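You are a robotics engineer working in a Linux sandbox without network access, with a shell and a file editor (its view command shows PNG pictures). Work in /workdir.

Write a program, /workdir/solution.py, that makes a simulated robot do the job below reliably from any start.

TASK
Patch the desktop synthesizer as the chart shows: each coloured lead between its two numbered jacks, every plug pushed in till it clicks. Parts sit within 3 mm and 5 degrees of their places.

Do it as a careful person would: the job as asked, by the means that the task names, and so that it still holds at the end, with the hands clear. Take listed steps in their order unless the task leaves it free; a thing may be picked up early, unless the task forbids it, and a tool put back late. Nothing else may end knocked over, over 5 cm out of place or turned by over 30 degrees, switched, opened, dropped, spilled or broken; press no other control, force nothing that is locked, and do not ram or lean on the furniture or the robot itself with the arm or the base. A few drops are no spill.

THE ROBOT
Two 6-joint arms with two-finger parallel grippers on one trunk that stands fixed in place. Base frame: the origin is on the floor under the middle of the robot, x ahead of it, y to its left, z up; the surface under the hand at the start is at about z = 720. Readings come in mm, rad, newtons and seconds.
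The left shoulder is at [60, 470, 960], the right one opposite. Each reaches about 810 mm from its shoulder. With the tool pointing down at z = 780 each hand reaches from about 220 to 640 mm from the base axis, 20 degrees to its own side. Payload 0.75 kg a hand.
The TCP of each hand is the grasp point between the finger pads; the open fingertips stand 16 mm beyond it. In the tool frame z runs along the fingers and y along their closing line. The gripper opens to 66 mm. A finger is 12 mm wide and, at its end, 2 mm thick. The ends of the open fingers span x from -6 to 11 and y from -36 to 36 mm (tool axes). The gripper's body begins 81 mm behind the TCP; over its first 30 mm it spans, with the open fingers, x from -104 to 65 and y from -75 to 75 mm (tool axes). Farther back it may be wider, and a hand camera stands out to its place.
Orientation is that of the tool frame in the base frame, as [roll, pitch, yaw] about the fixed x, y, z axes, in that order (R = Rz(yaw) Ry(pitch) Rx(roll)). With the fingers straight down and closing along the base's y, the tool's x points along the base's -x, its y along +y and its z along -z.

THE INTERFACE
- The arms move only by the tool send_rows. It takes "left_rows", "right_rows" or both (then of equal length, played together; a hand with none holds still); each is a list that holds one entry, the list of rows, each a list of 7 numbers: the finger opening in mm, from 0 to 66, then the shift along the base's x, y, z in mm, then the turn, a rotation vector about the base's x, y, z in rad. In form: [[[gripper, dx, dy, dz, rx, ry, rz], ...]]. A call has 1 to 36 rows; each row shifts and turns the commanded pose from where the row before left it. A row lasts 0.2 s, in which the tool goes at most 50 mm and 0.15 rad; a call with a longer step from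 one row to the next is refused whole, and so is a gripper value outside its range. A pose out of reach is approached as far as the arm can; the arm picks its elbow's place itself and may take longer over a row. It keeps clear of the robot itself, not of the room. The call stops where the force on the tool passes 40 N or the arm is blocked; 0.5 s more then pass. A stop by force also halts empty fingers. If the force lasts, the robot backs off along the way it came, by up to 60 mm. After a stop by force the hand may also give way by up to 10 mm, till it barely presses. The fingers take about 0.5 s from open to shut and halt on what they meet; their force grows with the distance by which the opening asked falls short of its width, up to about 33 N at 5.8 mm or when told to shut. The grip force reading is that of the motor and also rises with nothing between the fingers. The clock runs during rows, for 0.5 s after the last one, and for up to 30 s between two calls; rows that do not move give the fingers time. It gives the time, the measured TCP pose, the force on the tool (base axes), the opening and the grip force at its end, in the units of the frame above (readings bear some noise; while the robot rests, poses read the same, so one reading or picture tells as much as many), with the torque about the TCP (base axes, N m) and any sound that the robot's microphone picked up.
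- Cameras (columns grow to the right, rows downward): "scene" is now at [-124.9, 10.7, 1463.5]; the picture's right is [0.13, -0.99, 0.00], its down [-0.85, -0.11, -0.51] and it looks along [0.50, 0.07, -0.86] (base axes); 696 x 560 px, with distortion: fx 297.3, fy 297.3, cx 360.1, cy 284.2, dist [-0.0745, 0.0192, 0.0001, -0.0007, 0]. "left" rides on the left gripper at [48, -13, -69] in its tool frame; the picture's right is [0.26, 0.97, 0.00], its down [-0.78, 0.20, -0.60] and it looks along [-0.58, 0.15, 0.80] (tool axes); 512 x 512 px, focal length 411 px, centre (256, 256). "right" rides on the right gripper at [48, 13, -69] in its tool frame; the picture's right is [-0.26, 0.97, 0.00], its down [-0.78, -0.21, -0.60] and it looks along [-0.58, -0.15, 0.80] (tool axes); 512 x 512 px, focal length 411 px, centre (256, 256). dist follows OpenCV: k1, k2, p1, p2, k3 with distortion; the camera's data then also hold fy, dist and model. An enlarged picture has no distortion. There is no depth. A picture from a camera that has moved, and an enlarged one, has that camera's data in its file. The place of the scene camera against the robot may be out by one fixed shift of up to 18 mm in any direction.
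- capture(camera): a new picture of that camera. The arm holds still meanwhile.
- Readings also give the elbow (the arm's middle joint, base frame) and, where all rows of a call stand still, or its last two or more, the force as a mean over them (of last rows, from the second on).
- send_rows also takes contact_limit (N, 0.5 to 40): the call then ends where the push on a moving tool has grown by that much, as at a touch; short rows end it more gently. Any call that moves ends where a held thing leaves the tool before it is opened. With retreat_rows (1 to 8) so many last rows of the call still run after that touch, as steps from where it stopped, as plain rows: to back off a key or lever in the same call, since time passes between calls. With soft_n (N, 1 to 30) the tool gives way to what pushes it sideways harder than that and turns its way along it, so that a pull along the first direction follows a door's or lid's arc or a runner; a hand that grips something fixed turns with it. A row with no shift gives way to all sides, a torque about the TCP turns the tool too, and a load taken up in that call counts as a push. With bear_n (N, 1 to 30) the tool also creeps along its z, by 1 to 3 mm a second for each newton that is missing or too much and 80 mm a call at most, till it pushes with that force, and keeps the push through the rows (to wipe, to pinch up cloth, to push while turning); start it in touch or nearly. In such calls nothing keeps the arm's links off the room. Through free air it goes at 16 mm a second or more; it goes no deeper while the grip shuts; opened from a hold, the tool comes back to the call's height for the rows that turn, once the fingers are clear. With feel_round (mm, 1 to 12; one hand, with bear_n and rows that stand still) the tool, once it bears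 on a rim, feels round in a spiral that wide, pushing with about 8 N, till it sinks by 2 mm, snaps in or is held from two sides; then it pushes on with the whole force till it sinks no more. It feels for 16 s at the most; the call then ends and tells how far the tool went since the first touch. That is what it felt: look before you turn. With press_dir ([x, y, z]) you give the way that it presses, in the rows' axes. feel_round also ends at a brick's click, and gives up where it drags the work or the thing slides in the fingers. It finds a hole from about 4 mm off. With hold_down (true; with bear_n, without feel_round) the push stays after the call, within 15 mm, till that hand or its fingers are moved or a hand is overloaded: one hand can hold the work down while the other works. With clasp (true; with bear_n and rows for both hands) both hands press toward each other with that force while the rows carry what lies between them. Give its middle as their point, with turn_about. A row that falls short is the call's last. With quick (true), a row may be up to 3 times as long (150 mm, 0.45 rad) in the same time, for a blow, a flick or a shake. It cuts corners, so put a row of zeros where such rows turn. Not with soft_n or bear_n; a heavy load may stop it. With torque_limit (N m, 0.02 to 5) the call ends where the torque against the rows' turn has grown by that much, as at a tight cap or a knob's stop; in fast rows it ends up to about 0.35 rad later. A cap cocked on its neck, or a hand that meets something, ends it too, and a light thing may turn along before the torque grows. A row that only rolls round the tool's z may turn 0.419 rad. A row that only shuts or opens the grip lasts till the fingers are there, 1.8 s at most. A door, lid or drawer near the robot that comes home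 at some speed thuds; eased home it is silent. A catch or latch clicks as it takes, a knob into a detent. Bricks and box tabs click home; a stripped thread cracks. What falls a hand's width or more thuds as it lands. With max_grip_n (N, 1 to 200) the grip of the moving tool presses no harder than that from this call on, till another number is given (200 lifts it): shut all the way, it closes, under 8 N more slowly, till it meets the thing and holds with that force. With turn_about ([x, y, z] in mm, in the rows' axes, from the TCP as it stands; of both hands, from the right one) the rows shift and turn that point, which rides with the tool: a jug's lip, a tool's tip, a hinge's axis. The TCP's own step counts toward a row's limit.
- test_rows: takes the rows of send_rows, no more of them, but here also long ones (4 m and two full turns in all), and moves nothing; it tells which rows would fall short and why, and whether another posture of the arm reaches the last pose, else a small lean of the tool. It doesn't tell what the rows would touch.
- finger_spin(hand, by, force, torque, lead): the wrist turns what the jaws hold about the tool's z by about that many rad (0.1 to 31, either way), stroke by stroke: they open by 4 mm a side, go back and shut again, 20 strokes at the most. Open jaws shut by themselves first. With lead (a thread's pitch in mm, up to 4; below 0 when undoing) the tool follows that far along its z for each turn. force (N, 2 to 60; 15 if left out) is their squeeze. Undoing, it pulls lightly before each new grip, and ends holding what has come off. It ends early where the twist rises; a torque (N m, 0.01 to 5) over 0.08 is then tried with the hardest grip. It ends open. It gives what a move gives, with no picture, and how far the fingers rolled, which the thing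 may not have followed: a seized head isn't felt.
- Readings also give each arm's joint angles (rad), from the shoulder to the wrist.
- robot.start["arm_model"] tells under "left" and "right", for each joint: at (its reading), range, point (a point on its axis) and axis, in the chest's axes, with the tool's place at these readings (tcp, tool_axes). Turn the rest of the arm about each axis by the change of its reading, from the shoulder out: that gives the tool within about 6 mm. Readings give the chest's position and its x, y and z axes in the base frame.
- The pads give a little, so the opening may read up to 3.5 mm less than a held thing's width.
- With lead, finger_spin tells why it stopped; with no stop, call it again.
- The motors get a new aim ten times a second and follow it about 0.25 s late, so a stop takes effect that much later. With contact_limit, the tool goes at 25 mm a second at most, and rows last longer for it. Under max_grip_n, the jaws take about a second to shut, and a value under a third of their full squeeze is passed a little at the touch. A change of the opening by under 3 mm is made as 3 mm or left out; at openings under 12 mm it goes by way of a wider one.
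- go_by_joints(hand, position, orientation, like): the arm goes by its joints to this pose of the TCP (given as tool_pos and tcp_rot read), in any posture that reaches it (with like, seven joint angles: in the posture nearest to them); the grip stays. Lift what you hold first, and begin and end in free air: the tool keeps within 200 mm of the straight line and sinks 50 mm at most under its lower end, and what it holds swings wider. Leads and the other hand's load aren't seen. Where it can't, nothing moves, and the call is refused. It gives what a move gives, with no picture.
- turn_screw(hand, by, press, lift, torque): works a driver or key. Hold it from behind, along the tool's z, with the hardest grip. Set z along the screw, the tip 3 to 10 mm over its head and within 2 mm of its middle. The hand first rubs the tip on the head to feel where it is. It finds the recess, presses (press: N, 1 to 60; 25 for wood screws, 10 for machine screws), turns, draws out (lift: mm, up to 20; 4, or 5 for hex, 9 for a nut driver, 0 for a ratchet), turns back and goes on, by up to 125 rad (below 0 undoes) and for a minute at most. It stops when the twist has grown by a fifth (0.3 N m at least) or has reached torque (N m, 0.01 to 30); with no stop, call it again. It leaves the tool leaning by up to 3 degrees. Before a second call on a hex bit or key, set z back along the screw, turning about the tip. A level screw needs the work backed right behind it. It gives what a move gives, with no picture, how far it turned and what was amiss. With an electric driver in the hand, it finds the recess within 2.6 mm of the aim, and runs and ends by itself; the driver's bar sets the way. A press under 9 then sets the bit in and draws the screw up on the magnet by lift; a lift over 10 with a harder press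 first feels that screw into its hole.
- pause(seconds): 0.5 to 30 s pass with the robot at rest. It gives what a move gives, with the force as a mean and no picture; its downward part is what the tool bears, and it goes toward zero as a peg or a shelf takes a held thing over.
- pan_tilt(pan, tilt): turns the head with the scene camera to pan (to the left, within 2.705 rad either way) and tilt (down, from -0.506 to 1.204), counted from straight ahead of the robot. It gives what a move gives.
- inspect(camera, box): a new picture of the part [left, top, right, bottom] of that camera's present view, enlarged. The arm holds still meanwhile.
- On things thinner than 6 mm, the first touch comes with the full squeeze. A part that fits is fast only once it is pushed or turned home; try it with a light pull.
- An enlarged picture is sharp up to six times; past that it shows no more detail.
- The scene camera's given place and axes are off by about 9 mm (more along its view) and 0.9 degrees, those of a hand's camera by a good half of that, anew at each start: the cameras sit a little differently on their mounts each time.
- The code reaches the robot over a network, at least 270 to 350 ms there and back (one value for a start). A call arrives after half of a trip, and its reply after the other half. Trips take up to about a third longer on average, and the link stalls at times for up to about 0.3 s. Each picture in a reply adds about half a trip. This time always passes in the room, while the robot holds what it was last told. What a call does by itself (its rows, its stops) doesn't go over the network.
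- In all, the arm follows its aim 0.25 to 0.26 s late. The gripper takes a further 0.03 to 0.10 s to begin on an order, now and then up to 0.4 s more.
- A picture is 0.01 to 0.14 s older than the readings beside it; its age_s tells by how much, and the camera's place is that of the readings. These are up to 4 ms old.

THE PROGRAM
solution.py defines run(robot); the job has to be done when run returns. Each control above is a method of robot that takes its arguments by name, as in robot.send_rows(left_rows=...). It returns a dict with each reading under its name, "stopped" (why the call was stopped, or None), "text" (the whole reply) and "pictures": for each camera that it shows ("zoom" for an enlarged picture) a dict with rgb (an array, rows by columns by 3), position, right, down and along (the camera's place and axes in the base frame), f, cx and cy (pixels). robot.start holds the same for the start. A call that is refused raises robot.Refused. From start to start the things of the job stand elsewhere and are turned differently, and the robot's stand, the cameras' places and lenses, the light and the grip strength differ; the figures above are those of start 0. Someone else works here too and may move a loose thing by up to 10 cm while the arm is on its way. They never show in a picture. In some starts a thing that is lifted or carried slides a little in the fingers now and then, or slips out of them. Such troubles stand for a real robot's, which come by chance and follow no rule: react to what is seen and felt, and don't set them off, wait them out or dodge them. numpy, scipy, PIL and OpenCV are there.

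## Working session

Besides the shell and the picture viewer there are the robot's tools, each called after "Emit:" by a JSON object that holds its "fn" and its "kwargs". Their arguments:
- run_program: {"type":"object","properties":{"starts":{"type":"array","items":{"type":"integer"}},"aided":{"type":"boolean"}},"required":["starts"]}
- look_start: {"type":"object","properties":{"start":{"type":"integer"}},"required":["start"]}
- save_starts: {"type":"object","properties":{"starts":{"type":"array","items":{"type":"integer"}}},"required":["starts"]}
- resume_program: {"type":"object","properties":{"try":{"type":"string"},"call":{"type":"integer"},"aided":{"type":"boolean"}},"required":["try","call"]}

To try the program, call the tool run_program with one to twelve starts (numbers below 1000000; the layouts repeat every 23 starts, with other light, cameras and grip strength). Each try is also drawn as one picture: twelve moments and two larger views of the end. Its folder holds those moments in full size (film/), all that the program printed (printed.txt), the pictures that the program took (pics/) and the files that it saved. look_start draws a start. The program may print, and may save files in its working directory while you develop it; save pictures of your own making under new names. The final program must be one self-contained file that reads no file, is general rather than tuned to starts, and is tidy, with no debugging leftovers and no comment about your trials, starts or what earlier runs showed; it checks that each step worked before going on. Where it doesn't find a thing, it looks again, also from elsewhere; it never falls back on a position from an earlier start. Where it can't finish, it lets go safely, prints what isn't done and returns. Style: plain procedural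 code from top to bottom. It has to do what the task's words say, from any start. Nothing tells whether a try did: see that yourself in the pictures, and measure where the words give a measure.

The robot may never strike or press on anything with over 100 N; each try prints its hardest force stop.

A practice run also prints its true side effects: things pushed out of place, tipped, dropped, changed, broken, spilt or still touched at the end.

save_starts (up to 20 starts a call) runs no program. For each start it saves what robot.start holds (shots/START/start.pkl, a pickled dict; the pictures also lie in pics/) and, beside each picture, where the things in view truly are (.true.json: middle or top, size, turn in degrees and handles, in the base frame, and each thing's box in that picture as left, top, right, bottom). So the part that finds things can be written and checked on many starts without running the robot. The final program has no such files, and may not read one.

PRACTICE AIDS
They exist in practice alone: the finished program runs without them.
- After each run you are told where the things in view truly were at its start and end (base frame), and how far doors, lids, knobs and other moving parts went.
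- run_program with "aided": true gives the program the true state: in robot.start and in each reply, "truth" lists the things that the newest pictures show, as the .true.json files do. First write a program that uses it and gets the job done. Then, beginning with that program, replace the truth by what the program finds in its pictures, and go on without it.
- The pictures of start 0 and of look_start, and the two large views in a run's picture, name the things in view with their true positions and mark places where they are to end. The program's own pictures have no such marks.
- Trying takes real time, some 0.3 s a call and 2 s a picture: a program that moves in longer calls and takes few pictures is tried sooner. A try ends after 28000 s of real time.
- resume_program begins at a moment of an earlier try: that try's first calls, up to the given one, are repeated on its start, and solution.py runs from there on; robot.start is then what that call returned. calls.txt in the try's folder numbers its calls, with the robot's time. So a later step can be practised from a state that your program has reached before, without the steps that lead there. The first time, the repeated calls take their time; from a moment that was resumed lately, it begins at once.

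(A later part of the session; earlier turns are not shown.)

```bash
cd /workdir && wc -l src/* dev/*.py && cat src/_head.py src/a_geometry.py src/b_arm.py
```

```text
    46 src/_head.py
   109 src/a_geometry.py
   156 src/b_arm.py
   124 src/c_calib.py
   113 src/d_plug.py
   157 src/e_scene.py
   242 src/f_hands.py
   174 src/g_job.py
    30 dev/ba.py
    40 dev/ba2.py
    40 dev/ba3.py
    35 dev/base.py
     4 dev/boot.py
    21 dev/c1.py
     9 dev/dbg.py
    11 dev/e1.py
    18 dev/e2.py
    12 dev/e3.py
    25 dev/e4.py
    32 dev/e5.py
    34 dev/e6.py
     7 dev/ed.py
    50 dev/fing.py
    44 dev/fing2.py
    39 dev/fing3.py
    64 dev/geo.py
     9 dev/hard.py
    13 dev/k1.py
     7 dev/k10.py
    12 dev/k11.py
    14 dev/k2.py
    14 dev/k3.py
     8 dev/k4.py
     9 dev/k5.py
     8 dev/k6.py
    22 dev/k7.py
     6 dev/k8.py
     8 dev/k9.py
    48 dev/kin.py
    29 dev/kin2.py
    13 dev/lib.py
    17 dev/mont.py
    15 dev/p1.py
    57 dev/p2.py
    17 dev/p3.py
    17 dev/p4.py
    24 dev/q1.py
    22 dev/r1.py
    19 dev/r2.py
     9 dev/s1.py
    15 dev/show.py
     2 dev/state.py
    15 dev/sum.py
    41 dev/t1.py
    23 dev/t2.py
    26 dev/t3.py
   124 dev/t4.py
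    19 dev/t5.py
   130 dev/t6.py
    12 dev/t7.py
    22 dev/t8.py
    64 dev/trace.py
    59 dev/tune.py
    14 dev/v1.py
    10 dev/v2.py
  2629 total
import cv2
import numpy as np
from scipy.optimize import least_squares
from scipy.spatial.transform import Rotation

# The synthesizer, in its own frame: 16 jack rings on the front and a number disc on top above each.
TABLE_LEVEL, JACK_HEIGHT = 720.0, 30.0
JACKS = np.array([[0.0, (7.5 - k) * 28.0, 0.0] for k in range(16)])
MARKS = np.vstack([JACKS, JACKS + [12.1, 0, 24.7]])
MARK_SIZES = np.repeat([12.0, 21.4], 16)
CASE = np.array([[0.0, -247, -30], [107, 247, 36]])
BOARD = np.array([[-230.0, -450, -30], [30, 450, 30]])

# A plug, along its own x from the middle of its body: (station, radius) of boot, body, pin and cable end.
PLUG_PROFILE = [[(-23, 2.8), (-13, 4.5)], [(-13.1, 4.9), (-12.8, 5.7), (-12, 6), (13.1, 6)],
                [(13, 1.77), (25.1, 1.77), (26.8, 0.45)], [(-35, 2.6), (-23, 2.1)]]
PLUG_RADIUS, PLUG_SHOULDER, PLUG_TIP = 6.0, 13.1, 26.8
LYING = PLUG_RADIUS - JACK_HEIGHT

# Where a plug shows its colour and where not: station, sideways, share of an end face's bulge, weight.
PLUG_PATTERN = np.array([[station, aside * side, bulge, weight] for side in (1, -1) for station, aside, bulge, weight in [
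    (-11.5, 4.4, -0.4, 0.07), (-6, 4, 0, 0.07), (0, 4, 0, 0.07), (6, 4, 0, 0.07), (11.5, 3.5, 0.7, 0.07),
    (-18, 1.5, 0, 0.05), (-22, 0.7, 0, 0.05), (-27, 0.3, 0, 0.05),
    (-9, 8, 0, -0.07), (0, 8, 0, -0.07), (9, 8, 0, -0.07), (-16, 6, -0.5, -0.08), (-26, 5, 0, -0.06),
    (14.5, 3.5, 0.85, -0.12), (18, 3.5, 1, -0.1)]])
HUES = {"red": (-25, 14), "orange": (14, 37), "yellow": (37, 75), "green": (85, 175), "blue": (195, 245),
        "purple": (245, 315), "white": None}

# The hand, in the tool frame: the outline of one fingertip at zero opening, and the corners of what is behind it.
FINGER_OUTLINE = np.array([[11.0, 12.5, -8], [6.1, 1.45, 16.5], [6.35, -0.2, 16], [-3.45, -0.25, 16], [-12.45, 2.3, -8]])
HAND_CORNERS = np.array([[x, y * side, z] for side in (1, -1) for x, y, z in
                         [(6, 12, 16), (-4, 12, 16), (11, 23, -8), (-13, 14, -8), (65, 30, -60), (20, 70, -81)]])
PITCH = np.radians(20)

# Ways to take a plug: the hand's pitch and roll (degrees), how far behind the body's middle and how deep below it (mm).
BOARD_GRIPS = [(20, 0, 1, 5.2), (12, 0, 2.7, 5.2), (20, -10, 1, 5.2), (28, -10, 1, 5.2), (20, 10, 1, 5.2), (3, 0, 4.6, 5.2)]
JACK_GRIPS = [(26, -10, 3, 8), (20, 0, 3, 7), (26, 0, 3, 7.5), (20, -10, 3, 7.5), (20, 10, 3, 7.5)]
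UP = np.array([0.0, 0, 1])

# Likely sizes of an arm's errors: joint offsets, sag, base shift, tool shift, tool turn.
ERROR_SIZES = np.r_[0.02, 0.02, 0.02, 0.05, 0.04, 0.07, [0.01] * 4, [15.0] * 3, [2.0] * 3, [0.007] * 3]
# How stiff each joint is (N m a radian), and how far its aim must lead to overcome its friction (rad).
JOINT_STIFFNESS = np.array([68.0, 200, 350, 55, 85, 30])
JOINT_FRICTION = np.array([0.003, 0.013, 0.009, 0.003, 0.006, 0.004])


# ---------------------------------------------------------------- geometry and pictures

def turn(vector):
    return cv2.Rodrigues(np.asarray(vector, float))[0]


def turn_to(new, old):
    return Rotation.from_matrix(new @ old.T).as_rotvec()


def unit(v):
    return v / np.maximum(np.linalg.norm(v, axis=-1, keepdims=True), 1e-9)


def nearest_rotation(matrix):
    u, _, v = np.linalg.svd(matrix)
    return u @ v


def heading(yaw):
    return np.array([np.cos(yaw), np.sin(yaw), 0.0])


def camera_of(picture):
    """A camera is a dict: place t, axes R, focal length f, centre c and its picture."""
    axes = np.column_stack([picture["right"], picture["down"], picture["along"]])
    return {"t": np.array(picture["position"], float), "R": nearest_rotation(axes), "f": picture["f"],
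            "c": np.array([picture["cx"], picture["cy"]]) - 0.5, "rgb": np.ascontiguousarray(picture["rgb"])}


def nudged(cam, change):
    return dict(cam, t=cam["t"] + change[:3], R=turn(change[3:6]) @ cam["R"])


def depth_of(cam, points):
    return (points - cam["t"]) @ cam["R"][:, 2]


def project(cam, points):
    local = (points - cam["t"]) @ cam["R"]
    return local[..., :2] / np.maximum(local[..., 2:], 1.0) * cam["f"] + cam["c"]


def rays_of(cam, pixels):
    flat = (np.asarray(pixels, float) - cam["c"]) / cam["f"]
    return np.concatenate([flat, np.ones_like(flat[..., :1])], -1) @ cam["R"].T


def on_level(cam, pixels, z):
    rays = rays_of(cam, pixels)
    return cam["t"] + rays * (z - cam["t"][2]) / np.minimum(rays[..., 2:], -1e-3)


def in_picture(cam, pixels, margin=3):
    size = np.array(cam["rgb"].shape[1::-1])
    return ((pixels >= margin) & (pixels < size - margin)).all(-1)


def sample(image, pixels):
    """Values of an image at sub-pixel places; the last axis of the result holds the channels."""
    flat = pixels.reshape(-1, 2).astype(np.float32)
    grid = np.zeros((len(flat) // 1024 + 1, 1024, 2), np.float32)
    grid.reshape(-1, 2)[:len(flat)] = flat
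    values = cv2.remap(image, grid, None, cv2.INTER_LINEAR, borderMode=cv2.BORDER_REPLICATE)
    values = values.reshape(grid.size // 2, -1)
    return values[:len(flat)].reshape(*pixels.shape[:-1], values.shape[1])


def smooth(cam, sigma=0.8):
    return cv2.GaussianBlur(cam["rgb"].astype(np.float32), (0, 0), sigma)


def find_edges(image, pixels, normals, reach, falling=False):
    """Offset along each normal to the best edge near the pixel, and that edge's strength."""
    steps = np.arange(-reach - 1, reach + 1.01, 0.5)
    values = sample(image, pixels[:, None] + steps[:, None] * normals[:, None])
    slope, steps = values[:, 2:] - values[:, :-2], steps[1:-1]
    strength = np.maximum(-slope[..., 0], 0) if falling else np.linalg.norm(slope, axis=2)
    best = np.argmax((strength * np.exp(-0.5 * (steps / reach) ** 2))[:, 1:-1], 1) + 1
    before, peak, after = (strength[np.arange(len(best)), best + k] for k in (-1, 0, 1))
    shift = np.clip(0.5 * (before - after) / np.minimum(before - 2 * peak + after, -1e-6), -1, 1)
    return steps[best] + 0.5 * shift, np.where(peak >= np.maximum(before, after), peak, 0)


def find_ovals(rgb):
    """Bright ovals with something dark inside (jack rings, number discs): column, row, long diameter."""
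    grey = cv2.GaussianBlur(rgb.min(2), (0, 0), 0.7)
    found = []
    for level in (25, 35, 50, 70, 95, 125, 160, 195, 225):
        contours, tree = cv2.findContours((grey > level).astype(np.uint8), cv2.RETR_CCOMP, cv2.CHAIN_APPROX_NONE)
        for contour, links in zip(contours, tree[0] if contours else []):
            if links[3] >= 0 or links[2] < 0 or not 16 < len(contour) < 1500:
                continue
            centre, size, angle = cv2.fitEllipse(contour)
            if not min(size) > 4:
                continue
            local = (contour[:, 0] - centre) @ turn([0, 0, np.radians(angle)])[:2, :2] / size * 2
            error = np.sqrt(np.mean((np.linalg.norm(local, axis=1) - 1) ** 2) * size[0] * size[1]) / 2
            if error < 0.42 + 0.004 * max(size):
                found.append([*centre, max(size) + 1, error])
    found = np.array(sorted(found, key=lambda oval: oval[3])).reshape(-1, 4)
    ovals = []
    while len(found):
        same = np.linalg.norm(found[:, :2] - found[0, :2], axis=1) < found[0, 2] / 4
        ovals.append(np.median(found[same, :3], 0))
        found = found[~same]
    return np.array(ovals).reshape(-1, 3)


# ---------------------------------------------------------------- the arms

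def make_arm(robot, hand):
    start, joints = robot.start, [0, 1, 3, 4, 5, 6]
    model = start["arm_model"][hand]
    chest = np.array(start["chest position"], float)
    arm = {"robot": robot, "hand": hand, "side": 1 if hand == "left" else -1,
           "at": np.array(model["at"])[joints], "range": np.array(model["range"])[joints],
           "points": np.array(model["point"])[joints] + chest, "axes": unit(np.array(model["axis"])[joints]),
           "tcp": np.array(model["tcp"]) + chest, "tool": nearest_rotation(np.array(model["tool_axes"]).T),
           "errors": np.zeros(len(ERROR_SIZES)), "views": [], "slack": np.zeros(6), "opening": 66.0,
           "drift": np.zeros(6), "clicks": 0}
    take_readings(arm, start)
    cam = camera_of(start["pictures"][hand])
    place, axes = arm["read"]
    arm["mount"] = {"t": axes.T @ (cam["t"] - place), "R": axes.T @ cam["R"]}
    arm["lens"] = {"f": cam["f"], "c": cam["c"]}
    return arm


def chain(arm, q):
    """Place and axes of the tool at joint angles q, and the Jacobian there."""
    axes, shift, pivots, spins = np.eye(3), np.zeros(3), [], []
    for point, axis, angle in zip(arm["points"], arm["axes"], q - arm["at"]):
        pivots.append(axes @ point + shift)
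        spins.append(axes @ axis)
        axes = axes @ turn(axis * angle)
        shift = pivots[-1] - axes @ point
    place, spins = axes @ arm["tcp"] + shift, np.array(spins)
    return place, axes @ arm["tool"], np.vstack([np.cross(spins, place - np.array(pivots)).T, spins.T])


def true_chain(arm, q, errors=None):
    """The same with the arm's errors: joint offsets, sag under gravity, a shifted base and a shifted tool."""
    errors = arm["errors"] if errors is None else errors
    bend = errors[:6].copy()
    bend[1:5] += errors[6:10] * chain(arm, q)[2][2, 1:5] / [500, 400, 200, 200]
    place, axes, jacobian = chain(arm, q + bend)
    return place + errors[10:13] + axes @ errors[13:16], axes @ turn(errors[16:19]), jacobian


def joints_for(arm, place, axes, model=true_chain):
    """Joint angles that bring the tool to a pose, found from the present ones; None if there are none."""
    q = arm["q"].copy()
    for _ in range(60):
        now, now_axes, jacobian = model(arm, q)
        weights = np.array([1, 1, 1, 200, 200, 200])
        miss, jacobian = np.r_[place - now, turn_to(axes, now_axes)] * weights, jacobian * weights[:, None]
        if np.abs(miss).max() < 0.02:
            return q
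        step = np.linalg.solve(jacobian.T @ jacobian + 9 * np.eye(6), jacobian.T @ miss)
        q = np.clip(q + step / max(1, np.abs(step).max() / 0.3), *arm["range"].T)
    return None


def take_readings(arm, reply):
    hand = arm["hand"]
    arm["read"] = (np.array(reply[hand + "_tool_pos"], float),
                   Rotation.from_euler("xyz", reply[hand + "_tcp_rot"]).as_matrix())
    arm["q"] = np.array(reply[hand + "_joint angles"])[[0, 1, 3, 4, 5, 6]]
    exact = joints_for(arm, *arm["read"], model=chain)
    if exact is not None and np.abs(exact - arm["q"]).max() < 0.02:
        arm["q"] = exact
    arm["width"] = reply[hand + "_gripper_width"]
    arm["force"] = np.array(reply[hand + "_wrist_force"], float)


def tool_pose(arm):
    return true_chain(arm, arm["q"])[:2]


def commanded_pose(arm):
    return arm["read"][0] + arm["slack"][:3], turn(arm["slack"][3:]) @ arm["read"][1]


def send(arm, steps, opening=None, **options):
    """Play steps (shift and turn); 'slack' keeps track of how far the command lies ahead of the reading."""
    if opening is not None:
        arm["opening"] = opening
    (place, axes), before = arm["read"], arm["q"]
    rows = [[float(arm["opening"]), *map(float, step)] for step in steps]
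    reply = arm["robot"].send_rows(**{arm["hand"] + "_rows": [rows]}, **options)
    take_readings(arm, reply)
    arm["drift"] = np.clip(arm["drift"] + (arm["q"] - before) / 0.001, -1, 1)
    arm["clicks"] += any(word in str(reply.get("heard")) for word in ("snap", "click"))
    aim = turn(arm["slack"][3:]) @ axes
    for step in steps:
        aim = turn(step[3:]) @ aim
    ahead = arm["slack"][:3] + np.sum(steps, 0)[:3] + place - arm["read"][0]
    arm["slack"] = np.r_[ahead, turn_to(aim, arm["read"][1])]
    if reply["stopped"] or "bear_n" in options:
        arm["slack"] = np.zeros(6)
    return reply


def steps_of(change, speed):
    """A move split into rows that ease in and out; speed is in mm a row."""
    count = int(np.ceil(max(np.linalg.norm(change[:3]) / speed, np.linalg.norm(change[3:]) / 0.09, 1))) + 1
    share = np.sin(np.linspace(0, np.pi, count + 2)[1:-1]) ** 0.5
    return list(share[:, None] / share.sum() * change)


def move(arm, poses, opening=None, speed=25, **options):
    """Take the tool through true poses; returns whether it ran without a stop."""
    steps, (place, axes) = [], commanded_pose(arm)
    for pose in poses:
        q = joints_for(arm, *pose)
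        if q is None:
            return False
        goal, goal_axes, _ = chain(arm, q)
        steps += steps_of(np.r_[goal - place, turn_to(goal_axes, axes)], speed)
        place, axes = goal, goal_axes
    return not any(send(arm, steps[k:k + 36], opening, **options)["stopped"] for k in range(0, len(steps), 36))


def bend_joints(arm, change):
    """Shift the aim of each joint by a small angle; returns whether that ran without a stop."""
    place, axes = commanded_pose(arm)
    q = joints_for(arm, place, axes, model=chain)
    if q is None:
        return False
    goal, goal_axes, _ = chain(arm, q + change)
    return not send(arm, steps_of(np.r_[goal - place, turn_to(goal_axes, axes)], 25))["stopped"]


def set_opening(arm, opening):
    send(arm, [np.zeros(6)] * 3, opening)


def hand_camera(arm, box=None):
    """A new picture of the hand's camera, with its pose in the tool frame."""
    if box is None:
        reply = arm["robot"].capture(camera=arm["hand"])
    else:
        reply = arm["robot"].inspect(camera=arm["hand"], box=[int(v) for v in box])
    picture = reply["pictures"][arm["hand"] if box is None else "zoom"]
    cam = dict(camera_of(picture), **arm["mount"])
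    tip, base = FINGER_OUTLINE[[1, 3, 2]], np.vstack([FINGER_OUTLINE[[0, 4]], [11, 3.5, -8]])
    finger = np.vstack([tip, tip + 2.4 * (base - tip)]) + [0, arm["width"] / 2, 0]
    return dict(cam, fingers=[project(cam, finger), project(cam, finger * [1, -1, 1])])


def in_room(cam, place, axes):
    return dict(cam, t=place + axes @ cam["t"], R=axes @ cam["R"])


def tool_axes(yaw, pitch=PITCH, roll=0.0):
    """The tool pointing down, leaning forward by pitch and rolled about its heading."""
    return turn([0, 0, yaw]) @ turn([roll, 0, 0]) @ turn([0, -pitch, 0]) @ np.diag([-1.0, 1, -1])


def park(arm):
    """Take the hand up and out to its side, clear of the work and of the head's view."""
    place, axes = tool_pose(arm)
    rest = np.array([300.0, 430 * arm["side"], 1030]), tool_axes(0, 0)
    return move(arm, [(place + [-10, 0, 60], axes), rest] if place[2] < 880 else [rest], speed=40)
```

```bash
cd /workdir && cat src/c_calib.py src/d_plug.py
```

```text
# ---------------------------------------------------------------- calibration

def finger_outline(width):
    """Points and directions along the outline of both open fingers, in the tool frame."""
    edge = np.r_[[0] * 16, [2] * 8, [3] * 12]
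    share = np.r_[np.linspace(0.2, 0.95, 16), np.linspace(0.12, 0.88, 8), np.linspace(0.06, 0.7, 12)][:, None]
    corners = (FINGER_OUTLINE + [0, width / 2, 0]) * np.array([[[1, 1, 1]], [[1, -1, 1]]])
    along = (corners[:, edge + 1] - corners[:, edge])
    return (corners[:, edge] + share * along).reshape(-1, 3), (along * [[[-1]], [[1]]]).reshape(-1, 3)


def pixel_normals(cam, points, along):
    pixels = project(cam, points)
    return pixels, unit((project(cam, points + 0.001 * along) - pixels)[:, ::-1] * [1, -1])


def fit_mount(shots):
    """How the hand's camera really sits against the fingers, from pictures at several openings."""
    grid = np.mgrid[-15:15.1:1.25, -15:15.1:1.25, -15:15.1:1.25].reshape(3, -1).T
    score = -0.0004 * (grid ** 2).sum(1)
    for cam, width in shots:
        points, along = finger_outline(width)
        normals = pixel_normals(cam, points, along)[1]
        light = np.log(smooth(cam, 2.5).max(2) + 20)
        pixels = project(cam, points - grid[:, None])
        score += np.minimum(sample(light, pixels + 5 * normals) - sample(light, pixels - 5 * normals), 0.6).mean((1, 2))
    change, sizes = np.r_[grid[score.argmax()], 0, 0, 0], np.array([5, 5, 5, 0.007, 0.007, 0.007])
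    for reach in (8, 4, 2):
        seen = []
        for cam, width in shots:
            points, along = finger_outline(width)
            pixels, normals = pixel_normals(nudged(cam, change), points, along)
            offset, strength = find_edges(smooth(cam), pixels, normals, reach)
            good = (strength > 6) & in_picture(cam, pixels)
            seen.append((cam, points[good], (pixels + offset[:, None] * normals)[good], normals[good]))

        def misses(change):
            gaps = [((project(nudged(cam, change), points) - at) * normals).sum(1) for cam, points, at, normals in seen]
            return np.r_[np.concatenate(gaps) / (0.3 * reach), change / sizes]

        fit = least_squares(misses, change, loss="soft_l1", x_scale=sizes)
        change = fit.x
    fitted = nudged(shots[0][0], change)
    return {"t": fitted["t"], "R": fitted["R"]}, np.sum(np.abs(fit.fun[:-6]) < 1.5) / (len(shots) * len(along))


def synth_point(synth, local):
    """From the synthesizer's frame (origin in the middle of the jack row, x into the jacks) to the room."""
    return synth["place"] + np.asarray(local, float) @ turn([0, 0, synth["yaw"]]).T


def match_marks(cam, marks, gate):
    """Pair the ovals of a picture with the synthesizer's marks, which may be seen up to gate pixels off."""
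    ovals = find_ovals(cam["rgb"])
    expected = project(cam, marks)
    sizes = MARK_SIZES * cam["f"] / np.maximum(depth_of(cam, marks), 1)
    alike = np.abs(ovals[:, 2, None] / sizes - 1) < 0.25
    gaps = ovals[:, None, :2] - expected
    best = (-np.inf, np.zeros(0, int), np.zeros((0, 2)))
    for i, k in zip(*np.nonzero(alike & (np.linalg.norm(gaps, axis=2) < gate))):
        apart = np.where(alike, np.linalg.norm(gaps - gaps[i, k], axis=2), np.inf)
        paired = apart.min(1) < 3 + np.linalg.norm(ovals[:, :2] - ovals[i, :2], axis=1) * min(0.14, gate / 300)
        missing = in_picture(cam, expected + gaps[i, k], sizes[:, None] / 2) & (apart.min(0) > sizes)
        score = paired.sum() - 0.7 * missing[16:].sum() * (gate > sizes.max()) - 0.9 * np.linalg.norm(gaps[i, k]) / gate
        if score > best[0]:
            best = (score, apart.argmin(1)[paired], ovals[paired, :2])
    return best[1:]


def view_misses(arm, view, errors):
    q, cam, marks, pixels = view
    gaps = (project(in_room(cam, *true_chain(arm, q, errors)[:2]), marks) - pixels) * 410 / cam["f"]
    return gaps.ravel()


def refit_arm(arm):
    """Fit the arm's errors to its views of the synthesizer; views from postures like the present one count most."""
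    weights = [1.7 / np.sqrt(1 + np.sum((view[0] - arm["q"]) ** 2) / 0.25 ** 2) for view in arm["views"]]
    weights[-1] *= 1.5

    def misses(scaled):
        gaps = [view_misses(arm, view, scaled * ERROR_SIZES) * w for view, w in zip(arm["views"], weights)]
        return np.concatenate([gap / (1 + (gap / 2) ** 2) ** 0.25 for gap in gaps] + [scaled])

    arm["errors"] = least_squares(misses, arm["errors"] / ERROR_SIZES, max_nfev=8).x * ERROR_SIZES


def sight_synth(arm, synth, cam, gate=14):
    """Use the rings and discs in a hand picture to improve the arm's model; returns how many were seen."""
    marks = synth_point(synth, MARKS)
    which, pixels = match_marks(in_room(cam, *tool_pose(arm)), marks, gate * cam["f"] / 410)
    if len(which) >= 2:
        view = (arm["q"].copy(), dict(cam, rgb=None), marks[which], pixels)
        arm["views"] = arm["views"][:5] + arm["views"][5:][-14:] + [view]
        refit_arm(arm)
    return len(which)


def calibrate(arm, synth):
    """Learn how the hand's camera sits and where the arm truly goes; keeps what it knew if the views don't agree."""
    side, known = arm["side"], {name: arm[name] for name in ("views", "errors", "mount")}

    def go(x, y, z, pitch, roll=0.0):
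        for nearer in range(0, 140, 10):
            pose = synth_point(synth, [x - nearer, (y + nearer / 2) * side, z]), tool_axes(synth["yaw"], pitch, roll * side)
            if elbow_at(arm, synth, *pose):
                return move(arm, [pose], 66, 35)

    arm["views"], arm["errors"] = [], np.zeros(len(ERROR_SIZES))
    go(-110, 200, 55, 0)
    shots = [(hand_camera(arm), arm["width"])]
    set_opening(arm, 44)
    mount, share = fit_mount(shots + [(hand_camera(arm), arm["width"])])
    if share > 0.4:
        arm["mount"] = mount
    for pose in [(-15, 210, 120, 0), (-110, 180, 100, PITCH), (-20, 160, 90, 0), (-60, 150, 35, 0.5), (-40, 90, 50, PITCH, -0.2)]:
        if go(*pose):
            sight_synth(arm, synth, hand_camera(arm), [130, 50, 35][min(len(arm["views"]), 2)])
    park(arm)
    misses = [np.abs(view_misses(arm, view, arm["errors"])).mean() for view in arm["views"]]
    if len(misses) >= 4 and max(misses) < 2.5:
        return True
    arm.update(known)
    return False
# ---------------------------------------------------------------- measuring a plug

def plug_parts():
    angles = np.linspace(0, 2 * np.pi, 24, endpoint=False)
    return [np.array([[station, radius * np.cos(a), radius * np.sin(a)] for station, radius in part for a in angles])
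            for part in PLUG_PROFILE]


def plug_at(place, yaw):
    """A plug is a dict: place t of its body's middle and axes R, with x towards the pin."""
    return {"t": np.array(place, float), "R": turn([0, 0, yaw])}


def yaw_of(plug):
    return np.arctan2(plug["R"][1, 0], plug["R"][0, 0])


def plug_pixels(cam, plug, local):
    return project(cam, plug["t"] + local @ plug["R"].T)


def plug_outline(cam, plug):
    """The part of a plug's outline that the fingers leave free: points in its own frame, pixels, outward normals."""
    parts, scale = plug_parts(), cam["f"] / depth_of(cam, plug["t"])
    shapes = [plug_pixels(cam, plug, part).astype(np.float32) for part in parts]
    covered = np.zeros(cam["rgb"].shape[:2], np.uint8)
    for shape in shapes + cam.get("fingers", []):
        cv2.fillConvexPoly(covered, cv2.convexHull((shape * 16).astype(np.int32)), 255, shift=4)
    found = []
    for part, shape in zip(parts[:3], shapes):
        ring = cv2.convexHull(shape, returnPoints=False)[:, 0]
        ring = np.r_[ring, ring[0]]
        sides = np.diff(shape[ring], axis=0)
        way = np.r_[0, np.cumsum(np.linalg.norm(sides, axis=1))]
        stops = np.arange(0.01, way[-1], 0.7 * scale)
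        points = np.column_stack([np.interp(stops, way, column) for column in part[ring].T])
        found.append(np.c_[points, unit(sides[:, ::-1] * [1, -1])[np.searchsorted(way, stops) - 1]])
    points, normals = np.split(np.vstack(found), [3], axis=1)
    pixels = plug_pixels(cam, plug, points)
    beside = sample(covered, pixels + np.array([1.5, 1.5 + 0.6 * scale])[:, None, None] * normals)
    free = (beside == 0).all((0, 2)) & in_picture(cam, pixels)
    return points[free], pixels[free], normals[free]


def fit_plug(cam, plug, sizes, reaches):
    """Fit a plug's pose to the edges in a picture; also returns the share of its outline that was found."""
    image, change, scale = smooth(cam), np.zeros(6), cam["f"] / depth_of(cam, plug["t"])
    for reach in reaches:
        points, pixels, normals = plug_outline(cam, nudged(plug, change))
        offset, strength = find_edges(image, pixels, normals, max(reach * scale, 1.5))
        good, edges = strength > 3, pixels + offset[:, None] * normals

        def misses(scaled):
            gaps = ((plug_pixels(cam, nudged(plug, scaled * sizes), points) - edges) * normals).sum(1)
            return np.r_[gaps[good] / scale / (0.3 * reach), scaled]

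        fit = least_squares(misses, change / sizes, loss="soft_l1", max_nfev=15)
        change = fit.x * sizes
    return nudged(plug, change), np.sum(np.abs(fit.fun[:-6]) < 1.7) / max(len(points), 30)


def best_fit(cam, guesses, sizes, reaches):
    """The best fit from these guesses; if none is good, also from guesses slid along the plug."""
    fits = []
    for slide in (0, -2.5, 2.5, -5, 5):
        fits += [fit_plug(cam, dict(guess, t=guess["t"] + slide * guess["R"][:, 0]), sizes, reaches) for guess in guesses]
        if max(share for _, share in fits) > 0.68:
            break
    return max(fits, key=lambda fit: fit[1])


def ramp(values, low, high):
    return np.clip((values - low) / (high - low), 0, 1)


def likeness(cam, colour, distance):
    """For each pixel, how much it looks like a lead of this colour that is about this far away."""
    hue, saturation, value = cv2.split(cv2.cvtColor(smooth(cam) / 255, cv2.COLOR_RGB2HSV))
    if colour == "white":
        shrink = distance / cam["f"] / 2
        small = cv2.resize((value * 255).astype(np.uint8), None, fx=shrink, fy=shrink, interpolation=cv2.INTER_AREA)
        ground = cv2.resize(cv2.medianBlur(small, 25), value.shape[::-1]) / np.float32(255)
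        return ramp(value / np.maximum(ground, 0.2), 1.2, 1.45) * ramp(saturation, 0.32, 0.22)
    low, high = HUES[colour]
    apart = np.abs((hue - (low + high) / 2 + 180) % 360 - 180)
    return ramp((high - low) / 2 - apart, -2, 2) * ramp(saturation, 0.3, 0.46) * ramp(value, 0.06, 0.12)


def search_plug(cam, image, plug, shifts, turns):
    """The best place for a plug in a likeness image, among all shifts and turns of a guess, and its score."""
    axes = np.array([turn(vector) @ plug["R"] for vector in turns])
    ray, along = unit(plug["t"] - cam["t"]), axes[:, :, 0]
    across = np.cross(along, ray)
    bulge = PLUG_RADIUS * np.abs(along @ ray) / np.maximum(np.linalg.norm(across, axis=1), 0.3)
    stations = PLUG_PATTERN[:, 0] + bulge[:, None] * PLUG_PATTERN[:, 2]
    points = stations[..., None] * along[:, None] + PLUG_PATTERN[:, 1, None] * unit(across)[:, None]
    scores = sample(image, project(cam, plug["t"] + shifts[:, None, None] + points))[..., 0] @ PLUG_PATTERN[:, 3]
    weights = np.maximum(scores - scores.max() + 0.02, 0)
    best = np.unravel_index(scores.argmax(), scores.shape)
    weights *= along @ along[best[1]] > 0.9
    place = plug["t"] + weights.sum(1) @ shifts / weights.sum()
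    vector = weights.sum(0) @ Rotation.from_matrix(axes @ axes[best[1]].T).as_rotvec() / weights.sum()
    return {"t": place, "R": turn(vector) @ axes[best[1]]}, scores.max()


def grid_of(first, second, reach, step):
    """Shifts in the plane of two directions."""
    steps = np.arange(-reach, reach + 0.01, step)
    return (steps[:, None, None] * np.asarray(first) + steps[:, None] * np.asarray(second)).reshape(-1, 3)


def turns_about(axis, low, high, step):
    return np.outer(np.radians(np.arange(low, high + 0.01, step)), axis)
```

```bash
cd /workdir && cat src/e_scene.py
```

```text
# ---------------------------------------------------------------- the scene camera

def scene_camera(robot, box):
    """One sharp picture of a box of the head's view, joined from enlarged tiles."""
    left, top, right, bottom = np.clip(box, 0, [695, 559, 696, 560])
    columns = np.linspace(left, right, int((right - left) // 205) + 2)
    rows = np.linspace(top, bottom, int((bottom - top) // 165) + 2)
    tiles = [camera_of(robot.inspect(camera="scene", box=[max(int(a) - 4, 0), max(int(c) - 4, 0), min(int(b) + 4, 696),
                                                          min(int(d) + 4, 560)])["pictures"]["zoom"])
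             for a, b in zip(columns, columns[1:]) for c, d in zip(rows, rows[1:])]
    f = tiles[0]["f"]
    low = np.min([-tile["c"] * f / tile["f"] for tile in tiles], 0)
    high = np.max([(tile["rgb"].shape[1::-1] - tile["c"]) * f / tile["f"] for tile in tiles], 0)
    rgb = np.zeros((*(high - low).astype(int)[::-1], 3), np.uint8)
    for tile in tiles:
        zoom = f / tile["f"]
        warp = np.c_[np.eye(2) * zoom, -low - zoom * tile["c"]]
        cv2.warpAffine(tile["rgb"], warp, rgb.shape[1::-1], rgb, cv2.INTER_LINEAR, cv2.BORDER_TRANSPARENT)
    return dict(tiles[0], c=-low, rgb=rgb)


def box_around(head, synth, low, high):
    """The box of the head's view that shows a block given by two corners in the synthesizer's frame."""
    corners = [[x, y, z] for x in (low[0], high[0]) for y in (low[1], high[1]) for z in (low[2], high[2])]
    pixels = project(head, synth_point(synth, corners))
    return np.r_[pixels.min(0), pixels.max(0)]


def place_row(cam, first, second, index, count):
    """The synthesizer's pose if two pixels show the discs at this index and count jacks further right."""
    ends = on_level(cam, np.array([first, second]), cam["t"][2] - 1) - cam["t"]
    ends = cam["t"] + ends * 28.0 * count / np.linalg.norm(ends[0] - ends[1])
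    yaw = np.arctan2(ends[1, 0] - ends[0, 0], ends[0, 1] - ends[1, 1])
    return {"place": ends[0] - turn([0, 0, yaw]) @ MARKS[16 + index], "yaw": yaw}


def find_synth(cam, known=None):
    """Find the row of discs and rings. The first time, this also gives the turn that levels the head's camera."""
    ovals, light, best = find_ovals(cam["rgb"]), smooth(cam).min(2), (0, None, None, None)
    spots = on_level(cam, ovals[:, :2], TABLE_LEVEL + 80)
    discs = np.abs(ovals[:, 2] * depth_of(cam, spots) / cam["f"] / MARK_SIZES[-1] - 1) < 0.2
    counts = np.linalg.norm(spots[:, None] - spots, axis=2) / 28.0
    pairs = discs[:, None] & discs & (spots[:, None, 1] > spots[:, 1]) & (np.abs(counts - 5) < 0.4)
    for i, j in zip(*np.nonzero(pairs)):
        for index in range(11):
            synth = place_row(cam, ovals[i, :2], ovals[j, :2], index, 5)
            marks = synth_point(synth, MARKS)
            scale = cam["f"] / depth_of(cam, marks)
            apart = np.linalg.norm(ovals[:, None, :2] - project(cam, marks), axis=2) / scale
            apart[np.abs(ovals[:, 2, None] / (MARK_SIZES * scale) - 1) > 0.3] = np.inf
            seen = apart.min(0) < 3.5
            rims = sample(light, project(cam, synth_point(synth, MARKS[16:] + [[[0, 8, 0]], [[0, -8, 0]]]))).min(0)
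            score = seen.sum() + np.sum(rims > 0.6 * np.median(rims))
            if known is not None:
                score -= 1.5 * (np.linalg.norm(synth["place"] - known["place"]) > 12)
            if score > best[0] and seen.sum() >= 9:
                best = (score, synth, seen, ovals[apart.argmin(0)[seen], :2])
    score, synth, seen, pixels = best
    if score < (36 if known is None else 22):
        return None
    start = known or dict(synth, levelling=np.zeros(6))
    sizes = np.array([300, 300, 300, 1, 0.02, 0.003] if known is None else [300, 300, 1e-6, 1, 1e-9, 1e-9])

    def guess(scaled):
        change = scaled * sizes
        return {"place": start["place"] + change[:3], "yaw": start["yaw"] + change[3]}, np.r_[0, 0, 0, change[4:], 0]

    def misses(scaled):
        synth, levelling = guess(scaled)
        return np.r_[(project(nudged(cam, levelling), synth_point(synth, MARKS[seen])) - pixels).ravel() / 0.4, scaled]

    first = np.r_[(synth["place"] - start["place"]) * [1, 1, 0], synth["yaw"] - start["yaw"], 0, 0] / sizes
    synth, levelling = guess(least_squares(misses, least_squares(misses, first).x, loss="soft_l1").x)
    return dict(synth, levelling=start["levelling"] + levelling)


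def read_chart(cam, synth):
    """The colour that the chart wants in each jack, from the arcs that leave the dots of its dark bar; or None."""
    grid = np.mgrid[150:151, 280:-280:-0.5, 300:60:-0.5][:, 0].T
    flat = sample(cam["rgb"], project(cam, synth_point(synth, grid)))
    grey = cv2.GaussianBlur(flat.max(2), (0, 0), 1)
    paper = np.percentile(flat.min(2), 90)
    dark = cv2.morphologyEx((grey < 0.6 * paper).astype(np.uint8), cv2.MORPH_OPEN, np.ones((3, 3), np.uint8))
    for contour in cv2.findContours(dark, cv2.RETR_LIST, cv2.CHAIN_APPROX_NONE)[0]:
        if not 400 < cv2.boundingRect(contour)[2] < 900:
            continue
        bar = cv2.drawContours(np.zeros_like(dark), [contour], 0, 1, -1)
        bar = cv2.morphologyEx(bar, cv2.MORPH_OPEN, np.ones((15, 15), np.uint8))
        rows, columns = np.nonzero(bar)
        if len(rows) < 10000:
            continue
        (x, y), size, angle = cv2.minAreaRect(np.c_[columns, rows].astype(np.float32))
        length, height, angle = max(size), min(size), np.radians((angle + 45) % 90 - 45)
        if not 7 < length / height < 16:
            continue
        axes = turn([0, 0, angle])[:2, :2]
        dots = np.c_[(np.arange(16) - 7.5) * length / 16.35, np.full(16, 0.43 * height)]
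        near = np.mgrid[-0.12:0.121:0.02, -0.04:0.041:0.04].reshape(2, -1).T * length / 16.35
        chart = colours_of_dots(sample(flat, (dots[:, None] + near) @ axes.T + (x, y)), paper)
        if len(chart) >= 2 and all(list(chart.values()).count(colour) == 2 for colour in chart.values()):
            return chart
    return None


def colours_of_dots(samples, paper):
    """Name the colour in each row of samples; a row that is dark all along has no lead."""
    chart = {}
    for jack, row in enumerate(samples):
        bright = np.median(row[np.argsort(row.max(1))[-8:]], 0).astype(np.float32)
        hue, saturation, value = cv2.cvtColor(bright[None, None], cv2.COLOR_RGB2HSV)[0, 0]
        if saturation > 0.3 and value > 0.4 * paper:
            chart.update({jack: name for name, span in HUES.items() if span and (hue - span[0]) % 360 < span[1] - span[0]})
        elif value > 0.75 * paper:
            chart[jack] = "white"
    return chart


def board_grid(board):
    """Points 2 mm apart over the board, at the height of a lying plug's middle."""
    x, y = np.mgrid[-220:110:2, -430:431:2]
    return synth_point(board, np.dstack([x, y, np.full(x.shape, LYING)]))


def beside_synth(synth, points, margin):
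    local = in_synth(synth, points)
    return (local[..., 0] < -margin) | (np.abs(local[..., 1]) > CASE[1, 1] + margin)


def plugs_on_board(cam, image, synth, board):
    """The plugs of one colour that lie on the board, the clearest first."""
    grid = board_grid(board)
    thick = cv2.blur(sample(image, project(cam, grid))[..., 0], (5, 5)) * beside_synth(synth, grid, 6)
    found = []
    for _ in range(10):
        spot = grid[np.unravel_index(thick.argmax(), thick.shape)]
        if thick.max() < 0.5:
            break
        plug, score = search_plug(cam, image, plug_at(spot, 0), grid_of([1, 0, 0], [0, 1, 0], 13.5, 1.5),
                                  turns_about(UP, -180, 175, 5))
        for centre in (spot, plug["t"]):
            thick[np.linalg.norm(grid - centre, axis=2) < 11] = 0
        if score > 0.6 and beside_synth(synth, plug["t"], 5):
            found.append(dict(plug, score=score))
    found.sort(key=lambda plug: -plug["score"])
    return [plug for k, plug in enumerate(found) if not any(overlap(plug, other) for other in found[:k])]


def overlap(plug, other):
    return (np.abs((plug["t"] - other["t"]) @ other["R"]) < [26, 8, 8]).all()


def plug_in_jack(cam, image, synth, jack):
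    """The plug that sticks in a jack, home or not, or None."""
    home = jack_plug(synth, jack)
    shifts = np.mgrid[-14:3.1:0.5, -3:3.1:0.75, 0:1].reshape(3, -1).T @ home["R"].T
    plug, score = search_plug(cam, image, home, shifts, turns_about(UP, -9, 9, 3))
    return dict(plug, score=score) if score > 0.55 else None
```

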